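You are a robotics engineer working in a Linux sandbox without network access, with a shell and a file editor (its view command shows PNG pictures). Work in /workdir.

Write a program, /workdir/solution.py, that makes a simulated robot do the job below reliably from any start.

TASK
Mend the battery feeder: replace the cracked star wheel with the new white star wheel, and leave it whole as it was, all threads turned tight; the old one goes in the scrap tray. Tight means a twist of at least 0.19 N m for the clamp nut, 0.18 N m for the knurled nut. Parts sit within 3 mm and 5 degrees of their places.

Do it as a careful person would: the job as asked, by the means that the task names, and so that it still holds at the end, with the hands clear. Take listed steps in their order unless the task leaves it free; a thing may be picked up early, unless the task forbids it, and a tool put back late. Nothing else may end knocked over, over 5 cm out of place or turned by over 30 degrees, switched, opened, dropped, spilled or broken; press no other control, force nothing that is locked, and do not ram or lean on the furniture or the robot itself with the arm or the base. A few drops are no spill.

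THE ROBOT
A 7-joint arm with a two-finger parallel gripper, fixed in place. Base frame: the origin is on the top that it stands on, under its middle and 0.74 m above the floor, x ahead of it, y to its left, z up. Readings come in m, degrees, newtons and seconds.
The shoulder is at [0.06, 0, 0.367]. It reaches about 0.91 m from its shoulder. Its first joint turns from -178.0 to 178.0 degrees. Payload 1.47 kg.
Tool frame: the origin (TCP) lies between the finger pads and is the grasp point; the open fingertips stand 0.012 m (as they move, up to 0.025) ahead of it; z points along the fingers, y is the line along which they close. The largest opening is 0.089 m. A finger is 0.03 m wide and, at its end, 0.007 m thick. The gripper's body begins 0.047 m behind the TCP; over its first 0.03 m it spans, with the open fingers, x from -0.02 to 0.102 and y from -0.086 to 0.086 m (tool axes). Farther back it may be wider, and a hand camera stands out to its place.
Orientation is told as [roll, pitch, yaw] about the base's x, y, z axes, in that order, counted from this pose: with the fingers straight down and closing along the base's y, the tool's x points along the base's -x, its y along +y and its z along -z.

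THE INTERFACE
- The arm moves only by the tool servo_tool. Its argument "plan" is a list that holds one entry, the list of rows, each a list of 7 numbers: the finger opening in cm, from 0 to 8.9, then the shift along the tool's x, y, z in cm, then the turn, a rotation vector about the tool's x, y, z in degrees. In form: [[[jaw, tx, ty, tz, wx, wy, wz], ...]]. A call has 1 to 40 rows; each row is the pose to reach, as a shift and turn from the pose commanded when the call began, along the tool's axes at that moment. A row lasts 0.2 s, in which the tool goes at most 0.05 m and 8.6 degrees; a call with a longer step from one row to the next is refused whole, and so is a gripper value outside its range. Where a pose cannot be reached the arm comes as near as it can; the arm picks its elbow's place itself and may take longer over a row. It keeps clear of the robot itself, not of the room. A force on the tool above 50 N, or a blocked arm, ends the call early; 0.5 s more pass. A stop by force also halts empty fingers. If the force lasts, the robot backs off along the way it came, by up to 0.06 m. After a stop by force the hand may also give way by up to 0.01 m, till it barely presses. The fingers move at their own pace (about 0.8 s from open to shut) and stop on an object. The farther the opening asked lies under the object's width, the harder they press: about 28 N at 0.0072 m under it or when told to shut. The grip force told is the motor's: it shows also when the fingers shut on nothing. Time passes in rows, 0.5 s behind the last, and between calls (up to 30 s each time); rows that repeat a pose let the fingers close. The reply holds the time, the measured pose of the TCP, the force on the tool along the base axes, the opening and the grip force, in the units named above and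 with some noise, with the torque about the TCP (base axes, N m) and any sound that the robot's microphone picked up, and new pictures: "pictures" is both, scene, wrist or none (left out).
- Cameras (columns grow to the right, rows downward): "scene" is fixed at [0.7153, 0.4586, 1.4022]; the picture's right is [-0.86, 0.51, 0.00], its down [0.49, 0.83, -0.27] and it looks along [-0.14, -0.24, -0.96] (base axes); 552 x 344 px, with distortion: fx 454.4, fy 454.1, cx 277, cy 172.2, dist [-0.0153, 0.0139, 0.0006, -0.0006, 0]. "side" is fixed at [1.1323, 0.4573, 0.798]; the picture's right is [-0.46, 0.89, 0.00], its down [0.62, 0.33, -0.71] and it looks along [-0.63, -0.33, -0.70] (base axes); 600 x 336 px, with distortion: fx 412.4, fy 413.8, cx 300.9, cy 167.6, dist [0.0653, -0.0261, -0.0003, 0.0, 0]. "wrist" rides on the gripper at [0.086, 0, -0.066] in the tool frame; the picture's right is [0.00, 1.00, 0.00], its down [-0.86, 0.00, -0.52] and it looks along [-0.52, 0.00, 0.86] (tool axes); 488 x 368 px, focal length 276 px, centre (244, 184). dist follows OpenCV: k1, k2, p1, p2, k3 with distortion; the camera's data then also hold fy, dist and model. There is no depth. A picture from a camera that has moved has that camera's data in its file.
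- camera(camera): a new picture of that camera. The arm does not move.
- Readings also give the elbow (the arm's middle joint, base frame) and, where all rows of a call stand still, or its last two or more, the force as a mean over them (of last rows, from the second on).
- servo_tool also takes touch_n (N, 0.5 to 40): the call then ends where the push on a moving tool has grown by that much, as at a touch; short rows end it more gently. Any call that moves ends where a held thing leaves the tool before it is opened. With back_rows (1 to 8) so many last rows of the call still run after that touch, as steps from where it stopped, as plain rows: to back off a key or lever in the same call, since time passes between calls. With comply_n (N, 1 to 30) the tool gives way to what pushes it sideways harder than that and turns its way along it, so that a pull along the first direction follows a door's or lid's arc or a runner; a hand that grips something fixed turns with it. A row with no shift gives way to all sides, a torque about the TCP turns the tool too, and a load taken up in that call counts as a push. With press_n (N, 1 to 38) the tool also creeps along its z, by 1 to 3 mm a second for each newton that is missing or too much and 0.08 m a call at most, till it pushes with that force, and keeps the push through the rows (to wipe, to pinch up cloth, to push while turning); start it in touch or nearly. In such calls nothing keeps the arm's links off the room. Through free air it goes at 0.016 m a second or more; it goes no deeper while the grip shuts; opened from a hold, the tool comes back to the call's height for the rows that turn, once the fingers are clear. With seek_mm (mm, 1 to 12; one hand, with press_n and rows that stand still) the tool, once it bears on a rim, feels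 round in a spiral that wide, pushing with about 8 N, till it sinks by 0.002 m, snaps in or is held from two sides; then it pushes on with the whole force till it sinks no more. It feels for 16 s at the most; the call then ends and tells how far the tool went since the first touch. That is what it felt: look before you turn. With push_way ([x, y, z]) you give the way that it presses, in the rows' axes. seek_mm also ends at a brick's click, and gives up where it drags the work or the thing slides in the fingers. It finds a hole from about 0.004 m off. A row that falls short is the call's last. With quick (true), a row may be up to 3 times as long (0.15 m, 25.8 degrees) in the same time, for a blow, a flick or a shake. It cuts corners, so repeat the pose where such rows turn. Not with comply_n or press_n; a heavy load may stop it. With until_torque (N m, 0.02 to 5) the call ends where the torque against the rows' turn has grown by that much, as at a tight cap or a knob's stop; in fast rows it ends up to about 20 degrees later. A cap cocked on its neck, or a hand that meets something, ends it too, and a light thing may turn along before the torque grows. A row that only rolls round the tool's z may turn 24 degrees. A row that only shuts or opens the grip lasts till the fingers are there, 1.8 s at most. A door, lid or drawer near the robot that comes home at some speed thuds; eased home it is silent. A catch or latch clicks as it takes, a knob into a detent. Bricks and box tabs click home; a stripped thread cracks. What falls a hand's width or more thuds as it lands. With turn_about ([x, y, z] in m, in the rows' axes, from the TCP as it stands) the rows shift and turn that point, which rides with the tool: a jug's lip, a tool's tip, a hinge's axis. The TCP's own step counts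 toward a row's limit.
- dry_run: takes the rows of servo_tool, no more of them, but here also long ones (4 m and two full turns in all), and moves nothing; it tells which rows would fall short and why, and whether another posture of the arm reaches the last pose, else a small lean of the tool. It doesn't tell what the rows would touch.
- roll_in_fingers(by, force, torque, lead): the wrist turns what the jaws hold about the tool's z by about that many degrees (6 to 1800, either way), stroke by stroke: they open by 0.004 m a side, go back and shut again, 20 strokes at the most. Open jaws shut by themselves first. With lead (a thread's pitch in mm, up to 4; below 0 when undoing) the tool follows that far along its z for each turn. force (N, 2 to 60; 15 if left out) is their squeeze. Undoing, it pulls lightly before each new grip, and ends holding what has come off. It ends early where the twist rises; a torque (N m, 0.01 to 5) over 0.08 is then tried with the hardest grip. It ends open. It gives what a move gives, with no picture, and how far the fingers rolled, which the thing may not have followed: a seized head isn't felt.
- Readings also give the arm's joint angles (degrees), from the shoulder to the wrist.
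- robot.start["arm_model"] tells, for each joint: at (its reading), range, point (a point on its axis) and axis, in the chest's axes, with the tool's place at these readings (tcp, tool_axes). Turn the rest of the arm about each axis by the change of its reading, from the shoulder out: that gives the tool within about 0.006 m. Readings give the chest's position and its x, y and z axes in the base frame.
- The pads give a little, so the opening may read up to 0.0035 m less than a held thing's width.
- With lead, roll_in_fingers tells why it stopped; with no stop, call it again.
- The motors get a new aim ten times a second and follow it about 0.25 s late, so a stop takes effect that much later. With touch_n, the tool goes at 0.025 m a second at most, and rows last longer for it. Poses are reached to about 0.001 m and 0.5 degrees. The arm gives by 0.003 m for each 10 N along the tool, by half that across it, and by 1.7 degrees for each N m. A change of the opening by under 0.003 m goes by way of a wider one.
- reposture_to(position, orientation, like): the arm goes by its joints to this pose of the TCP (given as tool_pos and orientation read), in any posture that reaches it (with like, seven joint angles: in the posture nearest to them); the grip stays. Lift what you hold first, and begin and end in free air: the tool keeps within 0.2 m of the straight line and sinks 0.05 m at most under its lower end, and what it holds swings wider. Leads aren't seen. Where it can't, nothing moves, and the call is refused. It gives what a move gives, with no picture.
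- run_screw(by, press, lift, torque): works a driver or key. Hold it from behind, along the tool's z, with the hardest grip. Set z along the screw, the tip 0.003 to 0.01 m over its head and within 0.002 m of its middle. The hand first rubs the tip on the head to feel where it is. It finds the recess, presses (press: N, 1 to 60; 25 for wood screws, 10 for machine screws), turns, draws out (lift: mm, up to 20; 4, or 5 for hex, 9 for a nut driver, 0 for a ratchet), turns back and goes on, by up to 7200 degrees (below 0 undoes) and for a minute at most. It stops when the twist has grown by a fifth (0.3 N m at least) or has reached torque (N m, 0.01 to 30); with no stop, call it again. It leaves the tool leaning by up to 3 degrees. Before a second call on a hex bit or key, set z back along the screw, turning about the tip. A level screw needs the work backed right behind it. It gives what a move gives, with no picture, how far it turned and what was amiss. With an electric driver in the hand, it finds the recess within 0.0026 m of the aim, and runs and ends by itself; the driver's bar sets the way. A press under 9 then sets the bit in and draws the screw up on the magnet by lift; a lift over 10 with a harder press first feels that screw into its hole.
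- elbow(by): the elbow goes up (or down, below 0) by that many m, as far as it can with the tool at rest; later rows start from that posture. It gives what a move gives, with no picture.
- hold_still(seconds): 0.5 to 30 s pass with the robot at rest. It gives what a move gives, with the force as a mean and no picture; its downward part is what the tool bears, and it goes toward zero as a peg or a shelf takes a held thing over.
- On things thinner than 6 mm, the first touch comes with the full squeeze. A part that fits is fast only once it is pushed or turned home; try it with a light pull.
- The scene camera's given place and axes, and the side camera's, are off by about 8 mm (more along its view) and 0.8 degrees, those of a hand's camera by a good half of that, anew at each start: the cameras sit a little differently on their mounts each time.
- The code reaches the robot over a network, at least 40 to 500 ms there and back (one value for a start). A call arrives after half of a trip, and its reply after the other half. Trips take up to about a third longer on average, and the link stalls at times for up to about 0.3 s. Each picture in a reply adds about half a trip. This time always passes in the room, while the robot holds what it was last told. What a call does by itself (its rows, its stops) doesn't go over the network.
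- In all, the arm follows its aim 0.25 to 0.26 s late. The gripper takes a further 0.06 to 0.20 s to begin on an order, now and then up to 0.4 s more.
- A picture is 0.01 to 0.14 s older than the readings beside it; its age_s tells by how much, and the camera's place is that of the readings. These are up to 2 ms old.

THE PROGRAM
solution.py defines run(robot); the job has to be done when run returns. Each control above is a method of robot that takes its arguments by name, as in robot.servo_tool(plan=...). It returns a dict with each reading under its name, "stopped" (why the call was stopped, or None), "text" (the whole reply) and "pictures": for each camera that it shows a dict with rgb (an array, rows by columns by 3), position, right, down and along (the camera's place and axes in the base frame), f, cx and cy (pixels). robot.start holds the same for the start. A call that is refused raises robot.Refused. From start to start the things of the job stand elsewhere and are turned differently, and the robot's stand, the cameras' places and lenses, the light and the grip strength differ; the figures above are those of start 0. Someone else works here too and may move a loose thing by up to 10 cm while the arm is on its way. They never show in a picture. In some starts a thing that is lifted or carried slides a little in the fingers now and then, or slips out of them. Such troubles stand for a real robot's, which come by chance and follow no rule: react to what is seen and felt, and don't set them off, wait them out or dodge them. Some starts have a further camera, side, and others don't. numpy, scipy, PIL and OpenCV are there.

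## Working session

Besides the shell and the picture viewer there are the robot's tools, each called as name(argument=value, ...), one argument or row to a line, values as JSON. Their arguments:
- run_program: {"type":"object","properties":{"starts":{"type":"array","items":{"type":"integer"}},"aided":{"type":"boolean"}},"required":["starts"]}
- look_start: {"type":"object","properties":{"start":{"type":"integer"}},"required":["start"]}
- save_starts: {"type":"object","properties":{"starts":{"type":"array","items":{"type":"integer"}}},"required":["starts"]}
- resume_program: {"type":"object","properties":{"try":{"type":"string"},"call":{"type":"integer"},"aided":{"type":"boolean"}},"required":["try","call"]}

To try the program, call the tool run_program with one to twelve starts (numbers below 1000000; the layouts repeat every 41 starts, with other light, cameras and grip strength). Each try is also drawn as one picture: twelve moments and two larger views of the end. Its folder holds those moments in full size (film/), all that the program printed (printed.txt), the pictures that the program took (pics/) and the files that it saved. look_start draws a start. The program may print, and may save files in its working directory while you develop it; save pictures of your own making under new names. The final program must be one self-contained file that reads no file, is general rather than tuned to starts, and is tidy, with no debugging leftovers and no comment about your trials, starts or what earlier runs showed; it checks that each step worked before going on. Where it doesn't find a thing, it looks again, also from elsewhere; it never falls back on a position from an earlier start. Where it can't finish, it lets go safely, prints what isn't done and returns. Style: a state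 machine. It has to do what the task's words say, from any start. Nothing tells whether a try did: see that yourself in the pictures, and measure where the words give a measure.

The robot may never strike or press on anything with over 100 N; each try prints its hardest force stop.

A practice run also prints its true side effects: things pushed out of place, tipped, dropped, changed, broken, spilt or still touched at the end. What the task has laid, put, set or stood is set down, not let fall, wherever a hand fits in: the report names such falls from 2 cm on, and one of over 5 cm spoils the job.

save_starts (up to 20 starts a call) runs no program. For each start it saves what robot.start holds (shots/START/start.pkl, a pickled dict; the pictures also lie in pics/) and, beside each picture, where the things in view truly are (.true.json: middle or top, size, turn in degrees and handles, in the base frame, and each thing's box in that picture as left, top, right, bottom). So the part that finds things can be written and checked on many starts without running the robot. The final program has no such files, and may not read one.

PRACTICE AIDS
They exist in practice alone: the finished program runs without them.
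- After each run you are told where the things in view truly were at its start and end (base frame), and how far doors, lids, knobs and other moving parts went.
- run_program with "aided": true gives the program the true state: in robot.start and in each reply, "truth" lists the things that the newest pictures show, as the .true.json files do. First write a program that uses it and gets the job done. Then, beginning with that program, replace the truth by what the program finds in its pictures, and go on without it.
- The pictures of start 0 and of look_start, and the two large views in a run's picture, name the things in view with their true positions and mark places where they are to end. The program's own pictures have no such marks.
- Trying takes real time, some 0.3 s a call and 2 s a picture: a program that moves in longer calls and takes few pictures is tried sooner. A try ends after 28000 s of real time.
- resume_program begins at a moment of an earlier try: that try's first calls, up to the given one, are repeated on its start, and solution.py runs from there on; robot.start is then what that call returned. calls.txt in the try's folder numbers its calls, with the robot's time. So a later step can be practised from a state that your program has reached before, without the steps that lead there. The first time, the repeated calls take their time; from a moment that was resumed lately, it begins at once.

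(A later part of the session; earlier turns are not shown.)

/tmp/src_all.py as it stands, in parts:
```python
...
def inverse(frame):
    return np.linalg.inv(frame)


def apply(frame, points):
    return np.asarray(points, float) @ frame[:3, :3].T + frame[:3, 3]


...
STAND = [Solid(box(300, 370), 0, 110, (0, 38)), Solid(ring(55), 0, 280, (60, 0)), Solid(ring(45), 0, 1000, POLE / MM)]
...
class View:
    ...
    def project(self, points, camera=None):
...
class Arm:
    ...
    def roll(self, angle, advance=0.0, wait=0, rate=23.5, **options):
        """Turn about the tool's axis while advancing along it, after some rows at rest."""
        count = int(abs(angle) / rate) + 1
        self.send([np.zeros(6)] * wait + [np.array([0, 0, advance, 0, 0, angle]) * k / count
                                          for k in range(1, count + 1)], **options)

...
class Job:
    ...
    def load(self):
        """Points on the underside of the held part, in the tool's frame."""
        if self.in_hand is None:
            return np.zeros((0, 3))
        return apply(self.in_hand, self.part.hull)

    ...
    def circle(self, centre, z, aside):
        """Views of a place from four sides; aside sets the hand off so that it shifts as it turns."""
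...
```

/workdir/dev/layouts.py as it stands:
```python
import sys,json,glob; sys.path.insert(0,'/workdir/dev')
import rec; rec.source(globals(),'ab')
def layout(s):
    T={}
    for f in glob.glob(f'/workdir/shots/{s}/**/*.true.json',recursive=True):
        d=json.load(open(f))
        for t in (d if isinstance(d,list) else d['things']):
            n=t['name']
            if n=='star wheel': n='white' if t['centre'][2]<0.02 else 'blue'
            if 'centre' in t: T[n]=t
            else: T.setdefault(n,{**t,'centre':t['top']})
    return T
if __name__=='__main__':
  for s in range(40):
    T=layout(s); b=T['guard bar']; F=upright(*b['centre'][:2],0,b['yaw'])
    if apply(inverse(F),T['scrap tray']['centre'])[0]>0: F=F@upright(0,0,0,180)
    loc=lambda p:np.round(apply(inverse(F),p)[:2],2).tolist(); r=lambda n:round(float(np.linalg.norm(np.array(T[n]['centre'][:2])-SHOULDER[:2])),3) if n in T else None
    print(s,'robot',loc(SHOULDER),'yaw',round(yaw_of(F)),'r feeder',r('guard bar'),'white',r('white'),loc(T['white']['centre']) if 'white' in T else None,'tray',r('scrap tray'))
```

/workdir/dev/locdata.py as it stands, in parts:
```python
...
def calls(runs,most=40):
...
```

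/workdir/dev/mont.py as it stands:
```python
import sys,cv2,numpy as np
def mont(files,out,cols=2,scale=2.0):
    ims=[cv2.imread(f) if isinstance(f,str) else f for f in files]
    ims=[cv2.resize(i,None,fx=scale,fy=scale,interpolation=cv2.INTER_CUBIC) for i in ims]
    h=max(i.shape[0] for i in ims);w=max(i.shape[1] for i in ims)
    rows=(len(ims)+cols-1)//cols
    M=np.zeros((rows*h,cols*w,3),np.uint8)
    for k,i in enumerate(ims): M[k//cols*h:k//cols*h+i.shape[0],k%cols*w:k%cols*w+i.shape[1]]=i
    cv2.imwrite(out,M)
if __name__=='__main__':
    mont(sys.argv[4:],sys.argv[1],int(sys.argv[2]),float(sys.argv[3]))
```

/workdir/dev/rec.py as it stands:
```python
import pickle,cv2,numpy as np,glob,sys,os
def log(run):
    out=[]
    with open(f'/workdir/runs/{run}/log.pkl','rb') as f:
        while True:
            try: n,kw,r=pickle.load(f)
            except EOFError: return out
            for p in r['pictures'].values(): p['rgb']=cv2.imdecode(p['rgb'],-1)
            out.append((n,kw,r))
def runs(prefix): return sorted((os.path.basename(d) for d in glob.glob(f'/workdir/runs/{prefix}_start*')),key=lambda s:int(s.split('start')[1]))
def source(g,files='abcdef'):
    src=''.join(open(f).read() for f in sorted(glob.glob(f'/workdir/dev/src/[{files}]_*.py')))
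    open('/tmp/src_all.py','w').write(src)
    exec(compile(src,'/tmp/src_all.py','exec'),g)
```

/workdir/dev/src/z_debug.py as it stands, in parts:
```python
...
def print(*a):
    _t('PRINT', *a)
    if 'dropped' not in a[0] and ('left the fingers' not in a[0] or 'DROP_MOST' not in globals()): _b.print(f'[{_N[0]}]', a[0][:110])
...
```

```bash
cd /workdir; cat dev/src/d_arm.py; cat dev/build.sh; cat dev/tr.sh; cat dev/src/z_debug.py
```

```text
# ---------------------------------------------------------------- the arm

class Trouble(Exception):
    """A step did not work out."""


class Arm:
    """Moves the tool. Every move starts from the measured pose, so errors do not add up."""

    def __init__(self, robot):
        self.robot, self.reading = robot, robot.start
        self.jaw = WIDEST
        self.mount = None

    @property
    def tool(self):
        turn = Rotation.from_euler("xyz", self.reading["orientation"], degrees=True)
        return pose(self.reading["tool_pos"], turn.as_rotvec(degrees=True)) @ DOWN

    @property
    def joints(self):
        return np.array(self.reading["joint angles"])

    @property
    def width(self):
        return self.reading["width"]

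    @property
    def twist(self):
        return self.reading["wrist_torque"][2]

    @property
    def stopped(self):
        return self.reading["stopped"]

    def send(self, steps, **options):
        """Run rows of shift (m) and turn along the tool's axes."""
        rows = [[100 * self.jaw, *(100 * np.asarray(step[:3])), *step[3:]] for step in steps]
        self.reading = self.robot.servo_tool(plan=[np.array(rows, float).tolist()], **options)

    def move(self, goal, step=0.04, **options):
        """Go straight to a nearby pose, by rows of this length."""
        change = inverse(self.tool) @ goal
        whole = np.r_[change[:3, 3], turn_of(change)]
        count = min(39, int(max(np.linalg.norm(whole[:3]) / step, np.linalg.norm(whole[3:]) / 8)) + 1)
        self.send([whole * k / count for k in range(1, count + 1)] + [whole], **options)

    def sweep(self, goal):
        """The poses of forearm and tool in the course of a swing to the goal."""
        return [arm_frames(joints) for joints in np.linspace(self.joints, posture(goal), 30)]

    def swing(self, goal, like=None, halvings=2):
        """Go by the joints to a pose, which also brings the elbow back up; if refused, go in stages."""
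        like = posture(goal) if like is None else like
        turn = Rotation.from_matrix((goal @ DOWN)[:3, :3]).as_euler("xyz", degrees=True)
        try:
            self.reading = self.robot.reposture_to(position=goal[:3, 3].tolist(), orientation=turn.tolist(),
                                                   like=like.tolist())
        except self.robot.Refused:
            if not halvings:
                raise
            halfway = (self.joints + like) / 2
            self.swing(arm_frames(halfway)[1], halfway, halvings - 1)
            if not self.stopped:
                self.swing(goal, like, halvings - 1)

    def raise_elbow(self):
        """Bring the elbow back up if rolling the tool has swung it aside."""
        if abs(self.joints[2]) > 35:
            with suppress(self.robot.Refused):
                self.reading = self.robot.elbow(by=0.2)

    def roll(self, angle, advance=0.0, wait=0, rate=23.5, **options):
        """Turn about the tool's axis while advancing along it, after some rows at rest."""
        count = int(abs(angle) / rate) + 1
        self.send([np.zeros(6)] * wait + [np.array([0, 0, advance, 0, 0, angle]) * k / count
                                          for k in range(1, count + 1)], **options)

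    def rest(self, rows=2, **options):
        self.send([np.zeros(6)] * rows, **options)

    def set_jaw(self, opening):
        self.jaw = opening
        self.rest(1)

    def look(self):
        """A picture from the hand camera, with the arm at rest."""
        self.rest(pictures="wrist")
        view = View(self.reading["pictures"]["wrist"], self.tool, self.width)
        if self.mount is not None:
            view.set_mount(self.mount)
        return view
cd /workdir; cat dev/src/[a-g]_*.py dev/src/z_debug.py > solution.py; python3 -m pyflakes solution.py 2>/dev/null; python3 -c "import ast;ast.parse(open('solution.py').read())"
# tr.sh RUN from to : condensed trace
awk -v a=$2 -v b=$3 '{n=substr($1,2)+0; if (n>=a && n<=b) print}' runs/$1/trace.txt | grep -v '  held\|  feeder_in\|  feel_down\|resists_pull\|None feeder frame\|PRINT dropped\|has left the\|RECOVER\|  sound\|  seated' | sed 's/ [0-9]*s\]/]/; s/knurled //; s/star wheel//; s/ near \[[^]]*\]//; s/\.[0-9]\([],]\)/\1/g' | cut -c1-150


# ---- development recorder
import pickle as _pickle, traceback as _tb, builtins as _b
_T = open('trace.txt', 'w')
_N = [0, 0.0]; _S = ['']; _TW = []
def _t(*a):
    _b.print(f'[{_N[0]} {_N[1]:.0f}s]', *a, file=_T); _T.flush()
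def print(*a):
    _t('PRINT', *a)
    if 'dropped' not in a[0] and ('left the fingers' not in a[0] or 'DROP_MOST' not in globals()): _b.print(f'[{_N[0]}]', a[0][:110])
def _fmt(P):
    return None if P is None else f"{np.round(P[:3,3]*1000,1).tolist()} y{yaw_of(P):.1f} l{lean_of(P):.1f}"
class _Recorder:
    def __init__(s, robot):
        s._r = robot; s.start = robot.start; s.Refused = robot.Refused; s._f = open('log.pkl', 'wb'); s._put('start', {}, robot.start)
    def _put(s, name, kw, r):
        r = dict(r); _N[1] = r.get('time', _N[1])
        r['pictures'] = {k: {**p, 'rgb': cv2.imencode('.png', np.asarray(p['rgb']))[1]} for k, p in (r.get('pictures') or {}).items()}
        _pickle.dump((name, kw, r), s._f); s._f.flush()
        if _S[0] == 'tighten': _TW.append(r['wrist_torque'][2])
        if 'sound' in r.get('text', '') or 'thud' in r.get('text', ''): _t('  sound:', [l for l in r['text'].split('\n') if 'sound' in l or 'thud' in l])
        if r.get('stopped') and 'changed by as much' not in r['stopped']: _t('  stop:', r['stopped'][:60], r['tool_pos'], r['contact_force'], r['wrist_torque'][2])
    def __getattr__(s, name):
        f = getattr(s._r, name)
        def call(**kw):
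            r = f(**kw); _N[0] += 1; s._put(name, kw, r); return r
        return call
def _wrap(cls, name, show):
    f = getattr(cls, name)
    def g(self, *a, **k):
        r = f(self, *a, **k); _t('  ' + name, show(self, a, r)); return r
    setattr(cls, name, g)
_last = [0]
_fit = fit
def fit(*a, **k):
    r = _fit(*a, **k); _last[0] = max(_last[0], r[1]); return r
def _sup():
    s = _last[0]; _last[0] = 0; return f'sup {s:.2f}'
_wrap(Bench, 'spot', lambda s, a, r: f"{a[1].name} {_fmt(r)} {_sup()}")
_wrap(Bench, 'locate', lambda s, a, r: f"{a[1].name} near {np.round(a[2]*1000).tolist()} {_fmt(r)} feeder frame {_fmt(None if r is None else inverse(s.feeder) @ r)} {_sup()}")
_wrap(Job, 'plan_turn', lambda s, a, r: _fmt(None if r is None else s.bench.places[s.part] @ r))
_wrap(Job, 'plan_drag', lambda s, a, r: f'{_fmt(inverse(s.bench.feeder) @ r[0])} way {np.round(r[1] @ s.bench.feeder[:3,:3] * 1000)}')
_wrap(Bench, 'seated', lambda s, a, r: f"{a[1].name} {_fmt(None if r is None else inverse(s.feeder @ a[1].seat) @ r)} {_sup()}")
_wrap(Bench, 'held', lambda s, a, r: f"{a[1].name} {_fmt(None if r is None else inverse(a[2]) @ r)} in hand {_fmt(r)} {_sup()}")
_wrap(Bench, 'feeder_in', lambda s, a, r: f"{_fmt(inverse(s.feeder) @ r)} {_sup()}")
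_wrap(Job, 'feel_down', lambda s, a, r: f"foot {s.foot()*1000:.1f} aim {a[0]*1000:.1f} F {s.arm.reading['contact_force']}")
_wrap(Job, 'resists_pull', lambda s, a, r: f"{r}")
def _state(name):
    f = getattr(Job, name)
    def g(self):
        if _TW: _t('  twists', _TW, 'grip', self.arm.reading['finger_force']); _TW.clear()
        _S[0] = name
        if name != 'choose': _t(name.upper(), self.part.name if self.part else '', getattr(self, 'target', ''))
        try: _snapshot(self, name)
        except Exception as e: _t('snapshot failed', e)
        return f(self)
    setattr(Job, name, g)
for _s in State:
    if _s is not State.DONE: _state(_s.name.lower())
_run = run
def run(robot):
    try: _run(_Recorder(robot))
    except Exception:
        _t(_tb.format_exc()); raise

_THINGS = {t.name: t for t in TAKE_OFF + [WHITE, TRAY]}
def _snapshot(job, name):
    import zlib
    nm = lambda t: None if t is None else t.name
    b = job.bench
    d = dict(state=name, call=_N[0], part=nm(job.part), target=job.target, in_hand=job.in_hand, stud=job.stud, lost=[t.name for t in job.lost],
             scrapped=job.scrapped, mount=job.arm.mount, jaw=job.arm.jaw)
    if b is not None:
        d.update(feeder=b.feeder, places={t.name: p for t, p in b.places.items()}, spots={t.name: p for t, p in b.spots.items()},
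                 fitted=[t.name for t in b.fitted], tint=b.table_tint, maps=zlib.compress(_pickle.dumps((b.table, b.fixtures))))
    with open('states.pkl', 'ab') as f: _pickle.dump(d, f)


_give_up = Job.give_up
def _gu(self):
    for name in self.robot.start['pictures']: self.robot.camera(camera=name)
    return _give_up(self)
Job.give_up = _gu

def _restore(job, d):
    import zlib
    T = _THINGS
    B = Bench.__new__(Bench); B.feeder = d['feeder']; B.table_tint = d['tint']; B.local = level_grid((0, 0), B.HALF * B.CELL, B.CELL)
    B.places = {T[n]: p for n, p in d['places'].items()}; B.spots = {T[n]: p for n, p in d['spots'].items()}; B.fitted = {T[n] for n in d['fitted']}
    B.snags = []; B.table, B.fixtures = _pickle.loads(zlib.decompress(d['maps']))
    job.bench = B; job.part = T.get(d['part']); job.target = d['target']; job.in_hand = d['in_hand']; job.stud = d['stud']
    job.lost = {T[n] for n in d['lost']}; job.scrapped = d['scrapped']; job.arm.mount = d['mount']; job.arm.jaw = d['jaw']
    return State[d['state'].upper()]
```

```bash
cd /workdir; ls runs | tail -15; sh dev/tr.sh 032_start100 325 420; cat dev/showmap.py; cat dev/locdata.py
```

```text
031_start23
031_start27
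031_start36
032_start100
032_start103
032_start82
032_start83
032_start85
032_start86
032_start88
032_start89
032_start91
032_start95
032_start98
032_start99
[325] FIT clamp disc seat
[335] PICK_UP clamp nut seat
[338]   spot clamp nut [197, 271, 0] y3.0 l0.0 sup 0.94
[344] PRINT Trouble: the fingers did not get the clamp nut.
[346] SEARCH clamp nut seat
import sys,pickle,zlib; sys.path.insert(0,'/workdir/dev')
from evalsurvey import *
TH={t.name:t for t in TAKE_OFF+[WHITE,TRAY]}
def states(run):
    S=[]
    try:
        with open(f'/workdir/runs/{run}/states.pkl','rb') as f:
            while True: S.append(pickle.load(f))
    except EOFError: return S
def bench_at(run,call):
    s=[s for s in states(run) if s['call']<=call and 'feeder' in s][-1]
    B=Bench.__new__(Bench); B.feeder=s['feeder']; B.table_tint=s['tint']; B.local=level_grid((0,0),B.HALF*B.CELL,B.CELL)
    B.places={TH[n]:p for n,p in s['places'].items()}; B.spots={TH[n]:p for n,p in s['spots'].items()}; B.fitted={TH[n] for n in s['fitted']}
    B.snags=[]; B.table,B.fixtures=pickle.loads(zlib.decompress(s['maps']))
    return B,s
if __name__=='__main__':
    run,call=sys.argv[1],int(sys.argv[2]); L=rec.log(run); B,s=bench_at(run,call); im=picture(B)
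    for c in B.cells(apply(tool_of(L[call][2]),hand_points(L[call][2]['width']))): im[len(im)-1-(c[1]-70),c[0]]=(255,0,255)
    V=[v for i,v in views(L) if i<=call][-1]
    mont([im[60:,80:-80].repeat(2,0).repeat(2,1),V.rgb[...,::-1].astype(np.uint8)],'v/m.png',2,1.2)
# every locate call of some runs, with the truth
import sys,re,os; sys.path.insert(0,'/workdir/dev')
from straydata import *
def calls(runs,most=40):
    out=[]
    for run in runs:
        L=rec.log(run); prev=0; n=0
        for l in open(f'/workdir/runs/{run}/trace.txt'):
            m=re.match(r'\[(\d+) \d+s\]   locate (.*) near (\[.*?\]) (.*)',l)
            if not m: continue
            N=int(m[1]); part=TH[m[2]]; c=np.array(eval(m[3]))/1000
            idx=[i for i in range(max(prev+1,N-14),N+1) if 'wrist' in L[i][2]['pictures'] and L[i][0]=='servo_tool'][-3:]; prev=N
            B,st=bench_at(run,N-1)
            def view(i):
                r=L[i][2]; v=View(r['pictures']['wrist'],tool_of(r),r['width']); v.set_mount(st['mount']); return v
            name={'spacer':'spacer ring'}.get(part.name, part.name if part in (CRACKED,DISC,KNOB,BAR) else ' '.join(part.name.split()[1:]))
            T=[t for i in idx for t in L[i][2].get('truth',[]) if t['name']==name and 'centre' in t and np.linalg.norm(np.array(t['centre'])-c)<0.045]
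            same=[p for q,p in B.places.items() if q.shape is part.shape and q is not part]
            T=[t for t in T if all(np.linalg.norm(apply(p,(0,0,0.01))-t['centre'])>0.012 for p in same)]
            out.append(dict(run=run,N=N,part=part,c=c,bench=B,views=[view(i) for i in idx],truth=T[0] if T else None,was=m[4][:40]))
            n+=1
            if n>=most: break
    return out
if __name__=='__main__':
    S=calls([sys.argv[1]]); ims=[]
    for s in S:
        if s['N'] in map(int,sys.argv[2:]):
            print(s['N'],s['truth'],s['was'])
            ims+=[crop(v,s['c'],0.06,260) for v in s['views']]
    mont(ims,'v/m.png',6,1.0)
```

```bash
cd /workdir; cat dev/src/c_vision.py
```

```text
# ---------------------------------------------------------------- pictures

SUPPORT = itemgetter(1)          # of what fit returns
REACHES = (4, 3, 2, 1.5, 1.5)    # pixels within which an edge is sought, pass by pass


def widened(image, by):
    """The greatest value within so many pixels of each pixel."""
    return cv2.dilate(image, cv2.getStructuringElement(cv2.MORPH_ELLIPSE, (2 * by + 1, 2 * by + 1)))


def peaks_of(image, least, apart):
    """Yield row and column of an image's peaks, the highest first."""
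    image = image.copy()
    while image.max() > least:
        row, column = np.unravel_index(image.argmax(), image.shape)
        cv2.circle(image, (int(column), int(row)), apart, least - 1, -1)
        yield row, column


class View:
    """A picture with its camera. A hand camera's view knows the tool's pose and the opening."""

    def __init__(self, picture, tool=None, width=None):
        self.rgb = np.asarray(picture["rgb"], np.float32)
        self.smooth = cv2.GaussianBlur(self.rgb, (0, 0), 0.6)
        axes = np.array([picture["right"], picture["down"], picture["along"]]).T
        self.given = pose(picture["position"], Rotation.from_matrix(axes).as_rotvec(degrees=True))
        self.focal = np.array([picture["f"], picture.get("fy", picture["f"])])
        self.centre = np.array([picture["cx"], picture["cy"]]) - 0.5
        self.distortion = picture.get("dist")
        self.tool, self.width = tool, width
        self.set_mount(np.eye(4), 18)

    def set_mount(self, mount, margin=3):
        """Correct the camera's pose, and mask the fingers with a margin in pixels."""
        self.camera = self.given @ mount
        self.clear = np.zeros(self.rgb.shape[:2], np.uint8)
        self.clear[3:-3, 3:-3] = 1
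        if self.tool is None:
            return
        fingers = sum(self.silhouette(apply(self.tool, section))
                      for side in (-1, 1) for section in finger_sections(self.width, side))
        self.clear[widened(fingers, margin) > 0] = 0

    @property
    def eye(self):
        return self.camera[:3, 3]

    def project(self, points, camera=None):
        local = apply(inverse(self.camera if camera is None else camera), points)
        flat = np.clip(local[..., :2] / np.maximum(local[..., 2:], 1e-4), -3, 3)
        if self.distortion is not None:
            k1, k2, p1, p2, k3 = self.distortion
            x, y = flat[..., 0], flat[..., 1]
            r2 = np.minimum(x * x + y * y, 1.0)
            gain = 1 + r2 * (k1 + r2 * (k2 + r2 * k3))
            flat = np.stack([x * gain + 2 * p1 * x * y + p2 * (r2 + 2 * x * x),
                             y * gain + p1 * (r2 + 2 * y * y) + 2 * p2 * x * y], -1)
        return flat * self.focal + self.centre

    def sample(self, pixels, image=None):
        grid = np.asarray(pixels, np.float32)
        grid = grid[:, None] if grid.ndim == 2 else grid
        values = cv2.remap(self.smooth if image is None else image, grid, None, cv2.INTER_LINEAR)
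        return values[:, 0] if np.ndim(pixels) == 2 else values

    def shows(self, pixels):
        return self.sample(pixels, self.clear) > 0

    def flatten(self, grid, z):
        """The colours at a grid of level places, and which of them the picture shows."""
        pixels = self.project(np.dstack([grid, np.full(grid.shape[:2], z)]))
        return self.sample(pixels), self.shows(pixels)

    def silhouette(self, points):
        """The pixels within the hull of these points."""
        hull = cv2.convexHull(np.round(self.project(points)).astype(np.int32))
        return cv2.fillConvexPoly(np.zeros_like(self.clear), hull, 1)

    def flooded(self, mask):
        """A copy in which the hull of the mask's biggest patch has one even colour."""
        count, labels, stats, _ = cv2.connectedComponentsWithStats(mask.astype(np.uint8) & self.clear)
        result = copy(self)
        if count > 1:
            patch = labels == 1 + stats[1:, cv2.CC_STAT_AREA].argmax()
            hull = cv2.convexHull(cv2.findNonZero(patch.astype(np.uint8)))
            flat = cv2.fillConvexPoly(self.rgb.copy(), hull, np.median(self.rgb[patch], 0).tolist())
            result.smooth = cv2.GaussianBlur(flat, (0, 0), 0.6)
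        return result


class Trace:
    """The visible edges of a shape in one view, each paired with the picture's nearest edge."""

    def __init__(self, view, shape, frame, others, reach):
        eye = apply(inverse(frame), view.eye)
        rims = np.vstack([solid.edges(eye, view.focal[0]) for solid in shape if solid.traced])
        points = apply(frame, rims[:, :3])
        shown = view.shows(view.project(points)) & ~hidden(points, view.eye, shape, frame, -0.8 * MM)
        for other, place in others:
            shown &= ~hidden(points, view.eye, other, place, 1.5 * MM)
        self.view, self.points, self.weight = view, rims[shown, :3], rims[shown, 6]
        self.seen = float(shown.mean())
        self.normal = self.target = np.zeros((0, 2))
        self.strength = np.zeros(0)
        if shown.any():
            self.match(frame, rims[shown, 3:6], reach)

    def match(self, frame, tangents, reach):
        pixels = self.view.project(apply(frame, self.points))
        along = self.view.project(apply(frame, self.points + 0.1 * MM * tangents)) - pixels
        along /= np.linalg.norm(along, axis=1, keepdims=True) + 1e-9
        self.normal = np.stack([along[:, 1], -along[:, 0]], 1)
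        offsets = np.arange(-reach - 1, reach + 1.01, 0.5)
        line = pixels[:, None] + offsets[:, None] * self.normal[:, None]
        profile = sum(self.view.sample(line + k * along[:, None]) for k in (-1, 0, 1)) / 3
        slope = np.linalg.norm(profile[:, 2:] - profile[:, :-2], axis=2)
        slope /= np.linalg.norm(profile[:, 1:-1], axis=2) + 60
        before, here, after = slope[:, :-2], slope[:, 1:-1], slope[:, 2:]
        offsets = offsets[2:-2]
        peaks = np.where((here >= before) & (here > after), here, 0)
        best = (np.sqrt(peaks) * np.exp(-0.5 * (offsets / reach) ** 2)).argmax(1)
        pick = np.arange(len(best)), best
        bend = np.maximum(2 * here[pick] - before[pick] - after[pick], 1e-6)
        offset = offsets[best] + np.clip(0.25 * (after[pick] - before[pick]) / bend, -0.5, 0.5)
        self.target = pixels + offset[:, None] * self.normal
        self.strength = peaks[pick] ** 2 / (peaks[pick] ** 2 + 0.035 ** 2)

    def misses(self, frame, camera=None):
        pixels = self.view.project(apply(frame, self.points), camera)
        return ((pixels - self.target) * self.normal).sum(1)

    def support(self, frame):
        """The share of the visible outline that lies on an edge in the picture."""
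        if len(self.points) < 12:
            return 0.0
        near = np.exp(-0.5 * (self.misses(frame) / 0.9) ** 2)
        return float(np.average(near * self.strength, weights=self.weight))


def solve(misses, weights, start, spread, scale):
    """Robust least squares; spread tells how far each unknown is expected to be from zero."""
    values, spread = np.array(start, float), np.asarray(spread, float)
    steps = np.diag(spread) * 1e-3
    base = misses(values)
    slopes = np.stack([misses(values + step) - base for step in steps], 1) * 1e3
    change = np.zeros(len(values))
    for _ in range(6):
        weight = weights / (1 + ((base + slopes @ change) / scale) ** 2) ** 2
        normal = slopes.T @ (slopes * weight[:, None]) + np.eye(len(values))
        change = -np.linalg.solve(normal, slopes.T @ (weight * base) + values / spread)
    return values + change * spread


def fit(views, shape, place_of, spread, others=(), reaches=REACHES):
    """Fit a shape whose pose is place_of(unknowns). Returns the pose and its support."""
    values = np.zeros(len(spread))
    for reach in reaches:
        traces = [Trace(view, shape, place_of(values), others, reach) for view in views]
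        weights = np.concatenate([trace.weight * trace.strength for trace in traces])
        values = solve(lambda v: np.concatenate([trace.misses(place_of(v)) for trace in traces]),
                       weights, values, spread, 0.6 * reach)
    frame = place_of(values)
    return frame, max(trace.support(frame) for trace in traces)


def level_grid(centre, radius, cell):
    steps = np.arange(-round(radius / cell), round(radius / cell) + 1) * cell
    return np.dstack(np.meshgrid(centre[0] + steps, centre[1] + steps))


def layers(colours, shown, *classes):
    """The direction and clearness of edges in a picture, then which pixels fall in each class."""
    colours = cv2.GaussianBlur(colours, (0, 0), 0.8)
    by_x, by_y = (cv2.Sobel(colours, -1, *order, scale=1 / 8) for order in ((1, 0), (0, 1)))
    xx, yy, xy = (by_x * by_x).sum(2), (by_y * by_y).sum(2), (by_x * by_y).sum(2)
    shown = cv2.erode(shown.astype(np.uint8), np.ones((5, 5), np.uint8))
    gain = shown / (xx + yy + (0.025 * (np.linalg.norm(colours, axis=2) + 60)) ** 2)
    members = [shown * (belongs(colours) - 0.5) for belongs in classes]
    return np.dstack([(xx - yy) * gain, 2 * xy * gain, *members]).astype(np.float32)


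def edge_kernel(points, normals, half, depth):
    """A kernel for layers that answers to edges at these offsets from its middle."""
    kernel = np.zeros((2 * half + 1, 2 * half + 1, depth), np.float32)
    columns, rows = np.clip(np.round(points).astype(int).T + half, 0, 2 * half)
    double = 2 * np.arctan2(normals[:, 1], normals[:, 0])
    np.add.at(kernel[..., :2], (rows, columns), np.c_[np.cos(double), np.sin(double)] / max(1, len(points)))
    return kernel


def scan(view, solid, z, centre, radius, yaws, count, coloured):
    """The upright poses, with foot at z, where the solid's top best matches the picture.

    Edges along its rim count, and so does its colour, which coloured tells for each pixel.
    """
    size = np.linalg.norm(solid.points, axis=1).max()
    cell = max(1.5 * MM, size / 36)
    half = int(size / cell) + 2
    grid = level_grid(centre, radius + half * cell, cell)
    fields = layers(*view.flatten(grid, z + solid.top), coloured)
    scores = []
    for yaw in yaws:
        turn = upright(0, 0, 0, yaw)[:2, :2].T
        rim = solid.points @ turn / cell
        kernel = edge_kernel(rim, solid.normals @ turn, half, 3)
        columns, rows = np.round(0.75 * rim).astype(int).T + half
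        np.add.at(kernel, (rows, columns, 2), 1 / len(rim))
        scores.append(cv2.matchTemplate(fields, kernel, cv2.TM_CCORR))
    turns = np.argmax(scores, 0)
    return [upright(*grid[row + half, column + half], z, yaws[turns[row, column]])
            for row, column in islice(peaks_of(np.max(scores, 0), 0.2, 3), count)]


def likeness(view, part, centre, places, classes):
    """Yield, for each attitude of the part, how well the view agrees with its middle at each place.

    The two classes tell the colour of the part and that of a nut's boss.
    """
    half = 30
    pitch = 1.25 * part.radius * view.focal[0] / np.linalg.norm(view.eye - centre) / half
    origin = view.project(centre)
    pixels = level_grid(origin, 80 * pitch, pitch)
    fields = layers(view.sample(pixels), view.shows(pixels), *classes)
    where = ((view.project(places) - origin) / pitch + 80 - half).astype(np.float32)
    for attitude in part.attitudes():
        frame = shifted(attitude, centre)
        trace = Trace(view, part.shape, frame, (), 1)
        kernel = edge_kernel((view.project(apply(frame, trace.points)) - origin) / pitch, trace.normal, half, 4)
        cover = np.zeros(kernel.shape[:2], np.uint8)
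        from_above = apply(inverse(frame), view.eye)[2] > part.shape[0].foot
        for solid in part.shape[1::-1] if from_above else part.shape[:2]:
            rims = (view.project(apply(frame, solid.corners)) - origin) / pitch + half
            cv2.fillConvexPoly(cover, cv2.convexHull(np.round(rims).astype(np.int32)),
                               3 if part.pitch and solid is part.shape[1] else 2)
        around = (widened(cover, 4) > 0) & (cover == 0)
        for layer, weight in ((2, 0.7), (3, 2.0)):
            kernel[..., layer] = weight * (cover == layer) / np.count_nonzero(cover)
        kernel[around, 2] = -0.5 / max(1, around.sum())
        yield cv2.remap(cv2.matchTemplate(fields, kernel, cv2.TM_CCORR), where, None, cv2.INTER_LINEAR)


def tint(colours):
    """Lightness, redness and blueness, on a scale where the light's own colour only adds."""
    red, green, blue = np.moveaxis(np.log(colours + 6), -1, 0)
    return np.stack([green, red - green, blue - green], -1)


def yellow(colours):
    red, green, blue = np.moveaxis(colours, -1, 0)
    return (green - blue > 0.45 * green + 8) & (green > 0.6 * red) & (red > green)


def yellow_bar(view):
    """The rough pose of the feeder under the biggest yellow bar in a view, or None."""
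    cell = 4 * MM
    grid = level_grid(SHOULDER, 0.9, cell)
    colours, shown = view.flatten(grid, BAR.seat[2, 3] + BAR_SHAPE[0].top)
    count, labels, stats, _ = cv2.connectedComponentsWithStats((yellow(colours) & shown).astype(np.uint8))
    if count < 2:
        return None
    places = grid[labels == 1 + stats[1:, cv2.CC_STAT_AREA].argmax()]
    middle = places.mean(0)
    axes = np.linalg.svd(places - middle, full_matrices=False)[2]
    length, width = np.ptp((places - middle) @ axes.T, axis=0)
    if not (0.17 < length < 0.28 and 0.03 < width < 0.09):
        return None
    return upright(*middle, 0, bearing(axes[0]))


def sight_feeder(view, rough, radius):
    """The whole feeder's edges in a view that may be off by the radius, or None."""
    starts = [rough]
    if radius:
        yaws = yaw_of(rough) + np.arange(-6, 7, 1.5)
        bars = scan(view, BAR_SHAPE[0], BAR.seat[2, 3], rough[:2, 3], radius, yaws, 4, yellow)
        starts = [bar @ inverse(BAR.seat) for bar in bars]
    for start in starts:
        frame, support = fit([view], WHOLE_FEEDER, lambda v: start @ pose(v[:3], v[3:]),
                             [0.01] * 3 + [2] * 3, reaches=(8, 6, 4, 3, 2, 1.5))
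        if support > 0.68:
            return Trace(view, WHOLE_FEEDER, frame, (), 1.5)
    return None


def calibrate(sightings, feeder):
    """The camera's mount and the feeder's pose that agree with the edges matched in all views."""
    def misses(values):
        mount, place = pose(values[:3], values[3:6]), feeder @ upright(*values[6:8], 0, values[8])
        return np.concatenate([trace.misses(place, trace.view.given @ mount) for trace in sightings])

    weights = np.concatenate([trace.weight * trace.strength for trace in sightings])
    values = np.zeros(9)
    for scale in (100, 20, 4, 1.5):
        values = solve(misses, weights, values, [0.01] * 3 + [1] * 3 + [0.05, 0.05, 10], scale)
    return (pose(values[:3], values[3:6]), feeder @ upright(*values[6:8], 0, values[8]),
            float(np.median(np.abs(misses(values)))))
```

```bash
cd /workdir; sed -n '/^\[335/,$p' runs/032_start100/trace.txt | cut -c1-190 | head -60; cat dev/evalloc2.py; cat dev/two.sh
```

```text
[335 716s]   seated clamp disc [-0.4, -0.5, -0.3] y-0.0 l0.0 sup 0.92
[335 716s] PICK_UP clamp nut seat
[338 722s]   spot clamp nut [197.0, 271.2, 0.0] y3.0 l0.0 sup 0.94
[344 731s] PRINT Trouble: the fingers did not get the clamp nut.
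[344 731s] RECOVER clamp nut seat
[346 734s] SEARCH clamp nut seat
[354 749s]   locate clamp nut near [197.0, 271.0, 11.0] None feeder frame None sup 0.33
[366 776s]   locate clamp nut near [151.0, 232.0, 11.0] None feeder frame None sup 0.53
[376 799s]   locate clamp nut near [161.0, 166.0, 11.0] None feeder frame None sup 0.79
[386 825s]   locate clamp nut near [235.0, 402.0, 76.0] None feeder frame None sup 0.45
[402 863s]   locate clamp nut near [144.0, 497.0, 23.0] None feeder frame None sup 0.79
[408 881s]   locate clamp nut near [133.0, 461.0, 76.0] None feeder frame None sup 0.26
[416 906s]   locate clamp nut near [231.0, 491.0, 76.0] None feeder frame None sup 0.42
[423 929s]   locate clamp nut near [260.0, 525.0, 23.0] None feeder frame None sup 0.34
[436 962s]   locate clamp nut near [462.0, 578.0, 22.0] None feeder frame None sup 0.32
[442 980s]   locate clamp nut near [483.0, 549.0, 22.0] None feeder frame None sup 0.48
[451 1003s]   locate clamp nut near [540.0, 542.0, 11.0] None feeder frame None sup 0.57
[457 1020s]   locate clamp nut near [564.0, 570.0, 11.0] None feeder frame None sup 0.52
[463 1036s]   locate clamp nut near [409.0, 572.0, 22.0] None feeder frame None sup 0.37
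[475 1066s]   locate clamp nut near [343.0, 553.0, 11.0] None feeder frame None sup 0.62
[481 1085s]   locate clamp nut near [371.0, 529.0, 11.0] None feeder frame None sup 0.40
[491 1109s]   locate clamp nut near [294.0, 525.0, 11.0] None feeder frame None sup 0.57
[491 1109s] PRINT Trouble: the clamp nut is not to be seen.
[491 1109s] RECOVER clamp nut seat
[493 1120s] SEARCH clamp nut seat
[504 1139s]   locate clamp nut near [197.0, 271.0, 11.0] None feeder frame None sup 0.34
[514 1164s]   locate clamp nut near [151.0, 232.0, 11.0] None feeder frame None sup 0.91
[522 1186s]   locate clamp nut near [235.0, 402.0, 76.0] None feeder frame None sup 0.50
[535 1218s]   locate clamp nut near [161.0, 162.0, 11.0] None feeder frame None sup 0.75
[544 1242s]   locate clamp nut near [265.0, 516.0, 23.0] None feeder frame None sup 0.62
[558 1278s]   locate clamp nut near [231.0, 491.0, 76.0] None feeder frame None sup 0.40
[566 1303s]   locate clamp nut near [146.0, 499.0, 23.0] None feeder frame None sup 0.81
[575 1324s]   locate clamp nut near [114.0, 480.0, 11.0] None feeder frame None sup 0.54
[588 1358s]   locate clamp nut near [458.0, 574.0, 22.0] None feeder frame None sup 0.36
[597 1383s]   locate clamp nut near [557.0, 559.0, 11.0] None feeder frame None sup 0.76
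[605 1403s]   locate clamp nut near [405.0, 572.0, 22.0] None feeder frame None sup 0.83
[615 1428s]   locate clamp nut near [299.0, 516.0, 23.0] None feeder frame None sup 0.63
[627 1455s]   locate clamp nut near [226.0, 504.0, 23.0] None feeder frame None sup 0.39
[627 1455s] PRINT Trouble: the clamp nut is not to be seen.
[630 1455s] GIVE_UP clamp nut seat
[632 1468s] PRINT Not done: the clamp nut is not in place; the guard bar is not in place; the left knurled nut is not in place; the right knurled nut is not in place.
# replay the locate calls of some runs against the truth
import sys; sys.path.insert(0,'/workdir/dev')
from locdata import *
runs=[r for p in sys.argv[2:] for r in rec.runs(p) if os.path.exists(f'/workdir/runs/{r}/log.pkl')][int(sys.argv[1])::2]
for run in runs:
  for s in calls([run],9):
    B,part=s['bench'],s['part']; B.places[part]=upright(*s['c'][:2])
    P=B.locate(s['views'],part,s['c']); t=s['truth']
    if t is None: kind='empty' if P is None else 'FALSE'
    elif P is None: kind='MISS'
    else: kind='good' if np.linalg.norm(apply(P,part.middle)-t['centre'])<0.006 else 'OFF'
    print(kind,s['run'],s['N'],part.name[:10],t and (t['centre'],t['tilt']),None if P is None else (np.round(apply(P,part.middle),3).tolist(),round(lean_of(P))),'was',s['was'][:4],flush=True)
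s=$1; shift; (python3 $s 0 "$@" > /tmp/o0 2>&1 &  python3 $s 1 "$@" > /tmp/o1 2>&1; wait); cat /tmp/o0 /tmp/o1 | sort -k1,1 -k2,2n
```

```bash
cd /workdir; python3 dev/locdata.py 032_start100 366 376 514; head -5 dev/evalsurvey.py; head -20 dev/straydata.py
```

```text
366 None None feeder frame None sup 0.53
376 None None feeder frame None sup 0.79
514 None None feeder frame None sup 0.91
import sys,time; sys.path.insert(0,'/workdir/dev')
import rec; rec.source(globals())
from mont import mont
def tool_of(r):
    a=Arm.__new__(Arm); a.reading=r; return a.tool
import sys,pickle,glob,os; sys.path.insert(0,'/workdir/dev')
from showmap import *
def samples(prefixes=('021',)):
    out=[]
    for pre in prefixes:
      for run in rec.runs(pre):
        f=f'/workdir/runs/{run}/samples.pkl'
        if not os.path.exists(f): continue
        L=rec.log(run); fh=open(f,'rb')
        while True:
            try: s=pickle.load(fh)
            except EOFError: break
            B,st=bench_at(run,s['far'][0]); part=TH[s['part']]; B.places.pop(part,None)
            def view(i):
                r=L[i][2]; v=View(r['pictures']['wrist'],tool_of(r),r['width']); v.set_mount(st['mount']); return v
            s.update(run=run,bench=B,part=part,farv=[view(i) for i in s['far']],closev=[view(i) for i in s['close']])
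            out.append(s)
    return out
def crop(v,c,half,size=150,im=None):
    p=v.project(np.array(c,float)); h=half*v.focal[0]/np.linalg.norm(v.eye-c)
```

View /workdir/v/m.png

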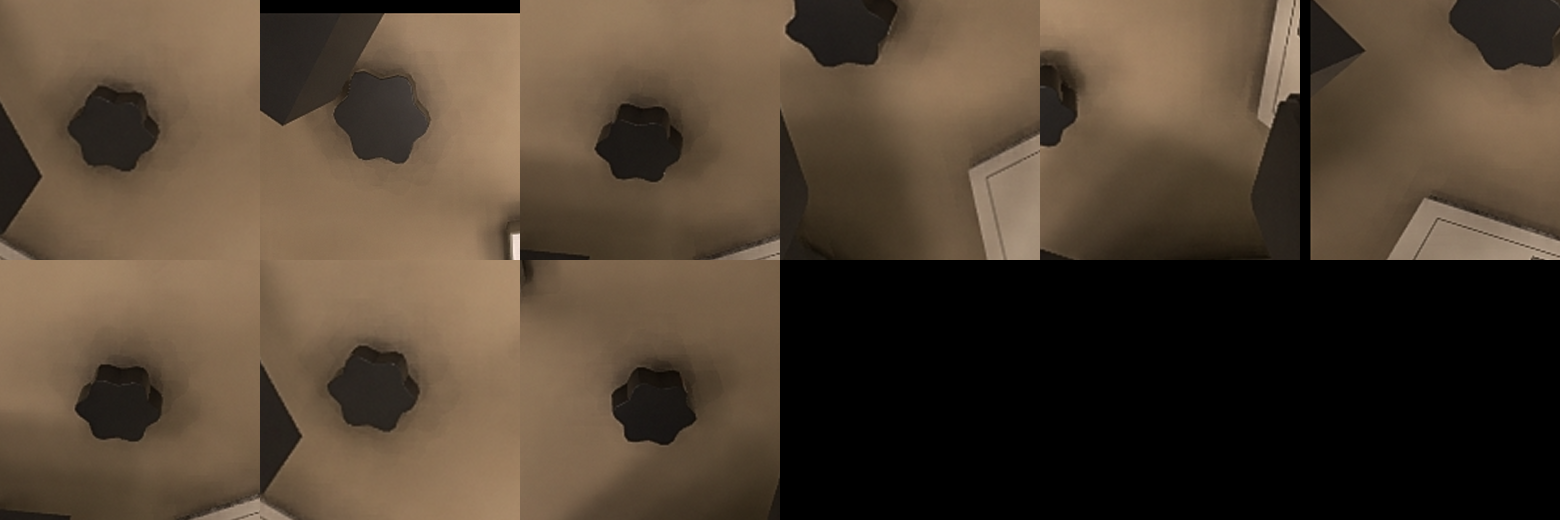

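```bash
cd /workdir; cat > /tmp/a.py <<'E'
import sys; sys.path.insert(0,'/workdir/dev')
from locdata import *
S=calls(['032_start100'])
ims=[]
for s in S:
    if s['N'] in (366,376):
        for v in s['views']:
            im=np.clip(v.rgb*1.6,0,255)[...,::-1].astype(np.uint8).copy()
            c=STAND[0].corners
            for z,col in ((0,(0,255,0)),(0.11,(0,0,255))):
                o=STAND[0].outline
                for a,b in zip(o,np.roll(o,-1,0)):
                    pts=np.array([np.r_[a+(b-a)*t,z] for t in np.linspace(0,1,80)])
                    loc=apply(inverse(v.camera),pts); pts=pts[loc[:,2]>0.02]
                    if len(pts):
                        for p in v.project(pts): cv2.circle(im,tuple(int(x) for x in p),1,col,-1)
            ims.append(im)
mont(ims,'v/m.png',3,1.0)
E
python3 /tmp/a.py; ls shots | head -50 | tr '\n' ' '
```

```text
0 1 10 11 12 13 14 15 16 17 18 19 2 20 21 22 23 24 25 26 27 28 29 3 30 31 32 33 34 35 36 37 38 39 4 5 6 7 8 9 
```

View /workdir/v/m.png

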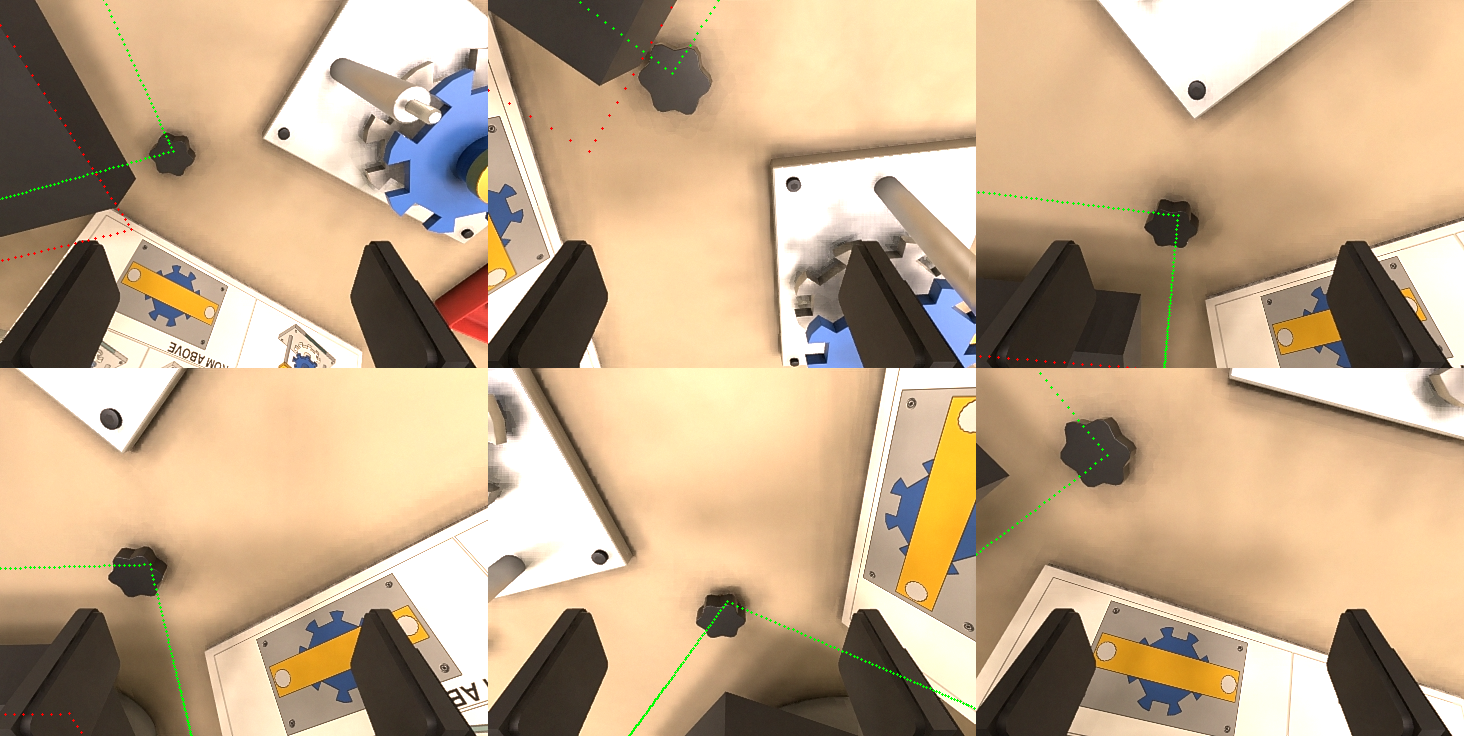

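```bash
cd /workdir; cat > /tmp/a.py <<'E'
import sys; sys.path.insert(0,'/workdir/dev')
from locdata import *
from scipy.optimize import least_squares
S=calls(['032_start100'])
V=[v for s in S if s['N'] in (366,376) for v in s['views']]
obs={0:(135,178),1:(111,86),2:(165,294),4:(237,324),5:(33,106)}
r=least_squares(lambda p: np.concatenate([V[i].project(p)-o for i,o in obs.items()]),[0.14,0.2,0.1]); print(r.x,r.fun.round(1))
for z in np.arange(0.04,0.1,0.005): print(round(z,3),V[1].project(np.r_[r.x[:2],z]).round(),V[5].project(np.r_[r.x[:2],z]).round())
ims=[np.clip(v.rgb*4,0,255)[...,::-1].astype(np.uint8) for v in V]
mont([ims[1][:130,:220].repeat(3,0).repeat(3,1),ims[5][40:170,:220].repeat(3,0).repeat(3,1)],'v/m.png',2,1.0)
E
python3 /tmp/a.py; python3 - <<'E'
import pickle,glob
for n in (0,5,18):
    s=pickle.load(open(f'/workdir/shots/{n}/start.pkl','rb')); print(n,s['chest position'],s['arm_model']['tcp'] if 'tcp' in s['arm_model'] else None)
E
```

```text
[0.1420563  0.21423726 0.07112931] [ -0.6   8.9  25.4 -12.5   5.6   8.    6.6   1.2   1.2  16.6]
0.04 [160.  61.] [ 77. 101.]
0.045 [157.  63.] [ 71. 104.]
0.05 [154.  65.] [ 65. 107.]
0.055 [150.  66.] [ 59. 110.]
0.06 [146.  68.] [ 52. 114.]
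0.065 [142.  71.] [ 44. 118.]
0.07 [138.  73.] [ 36. 122.]
0.075 [133.  76.] [ 27. 126.]
0.08 [127.  78.] [ 18. 131.]
0.085 [121.  82.] [  7. 136.]
0.09 [114.  85.] [ -4. 142.]
0.095 [107.  89.] [-17. 148.]
0 [0.0002, -0.0, 0.367] [0.2191, 0.3495, -0.0036]
5 [-0.0001, 0.0001, 0.367] [-0.035, -0.4793, 0.0369]
18 [-0.0001, 0.0002, 0.3672] [-0.1079, 0.4843, -0.0019]
```

View /workdir/v/m.png

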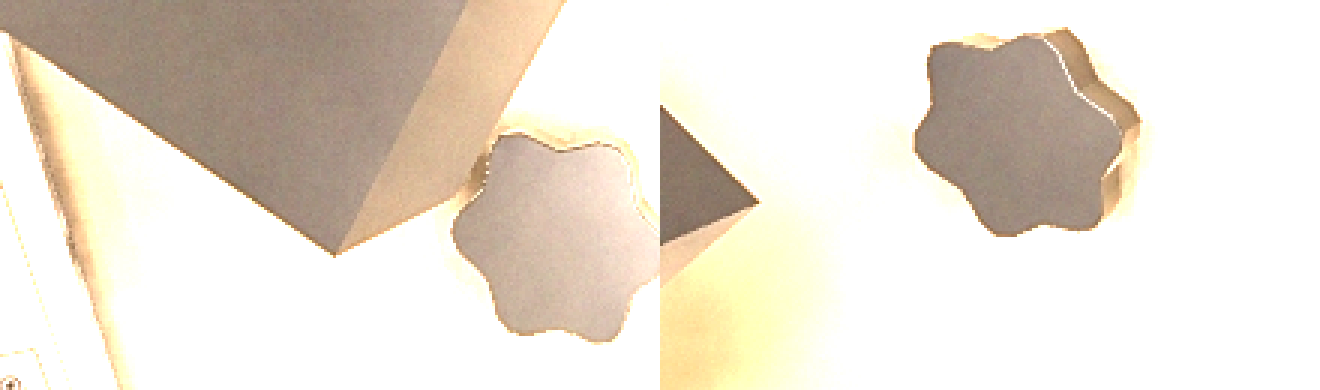

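```bash
cd /workdir; cat > /tmp/a.py <<'E'
import sys; sys.path.insert(0,'/workdir/dev')
from locdata import *
from scipy.optimize import least_squares
S=calls(['032_start100'])
V=[v for s in S if s['N'] in (366,376) for v in s['views']]
for obs in ({0:(135,178),1:(111,85),5:(33,107)},{1:(153,65),2:(165,294),4:(237,324)}):
    r=least_squares(lambda p: np.concatenate([V[i].project(p)-o for i,o in obs.items()]),[0.14,0.2,0.1]); print(r.x,r.fun.round(1))
E
python3 /tmp/a.py; cat dev/model.py; cat dev/evalplan.py; python3 dev/showmap.py 032_start100 366
```

```text
[0.14297763 0.21301983 0.07174274] [ -1.8  10.9  20.4 -11.3   0.2  19.8]
[0.13732232 0.21674806 0.06808158] [-0.8  0.4 -1.4 -0.2 -0.5 -0.8]
# an ideal bench for each true layout
import sys,time,pickle; sys.path.insert(0,'/workdir/dev')
import rec; rec.source(globals())
from layouts import layout
def job_for(s):
    T=layout(s); b=T['guard bar']; F=upright(*b['centre'][:2],0,b['yaw'])
    if apply(inverse(F),T['scrap tray']['centre'])[0]>0: F=F@upright(0,0,0,180)
    B=Bench.__new__(Bench); B.feeder=F; B.local=level_grid((0,0),B.HALF*B.CELL,B.CELL)
    x,y=B.local[...,0],B.local[...,1]
    B.table=(y>-0.22)&(y<0.48)&~((abs(x)<0.19)&(y>0.14)); B.places={p:F@p.seat for p in TAKE_OFF}; B.fitted=set(TAKE_OFF); B.spots={}; B.snags=[]
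    B.places[TRAY]=upright(*T['scrap tray']['centre'][:2],0,b['yaw']); B.places[WHITE]=upright(*T['white']['centre'][:2],0,T['white']['yaw'])
    B.seen=np.ones(B.table.shape,bool); B.fixtures=np.zeros(B.table.shape,np.float32); B.map_fixtures()
    st=pickle.load(open(f'/workdir/shots/{s}/start.pkl','rb'))
    J=Job(type('R',(),{'start':st})); J.bench=B
    for part in (BLUE, BAR, DISC, KNOB, SPACER, RIGHT_NUT, LEFT_NUT): B.choose_spot(part)
    return J,B
# offline check of the planner on the survey logs / true layouts
import sys,time,pickle,zlib; sys.path.insert(0,'dev')
import rec; rec.source(globals())
from layouts import layout
for s in range(int(sys.argv[1]),40,2):
    T=layout(s); b=T['guard bar']; F=upright(*b['centre'][:2],0,b['yaw'])
    if apply(inverse(F),T['scrap tray']['centre'])[0]>0: F=F@upright(0,0,0,180)
    B=Bench.__new__(Bench); B.feeder=F; B.local=level_grid((0,0),B.HALF*B.CELL,B.CELL)
    x,y=B.local[...,0],B.local[...,1]
    B.table=(y>-0.22)&(y<0.48)&~((abs(x)<0.19)&(y>0.14)); B.places={p:F@p.seat for p in TAKE_OFF}; B.fitted=set(TAKE_OFF); B.spots={}; B.snags=[]
    B.places[TRAY]=upright(*T['scrap tray']['centre'][:2],0,b['yaw']); B.places[WHITE]=upright(*T['white']['centre'][:2],0,T['white']['yaw'])
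    B.seen=np.ones(B.table.shape,bool); B.fixtures=np.zeros(B.table.shape,np.float32); B.map_fixtures()
    st=pickle.load(open(f'/workdir/shots/{s}/start.pkl','rb'))
    J=Job(type('R',(),{'start':st})); J.bench=B; t0=time.time()
    for part in (BLUE, BAR, DISC, KNOB, SPACER, RIGHT_NUT, LEFT_NUT): B.choose_spot(part)
    out=[]
    for part,target in [(p,'tray' if p is CRACKED else 'table') for p in TAKE_OFF]+[(p,'seat') for p in PUT_ON]:
        J.part,J.target=part,target
        g=J.plan_grip(); tilt=np.degrees(np.arcsin(g[2,0]))
        e0=B.effort(B.places[part]@g,part.opening,B.maps(part))
        pl,e=J.easiest(J.destinations(J.target),inverse(g),B.maps(part)); B.places[part]=pl
        if (abs(tilt)>1 and part is not BAR) or J.target!=target or max(e,e0)>2: out.append(f'{part.name[:7]}>{J.target} t{tilt:.0f} e{e0:.1f}/{e:.1f}')
    print(s,round(time.time()-t0,1),out)
```

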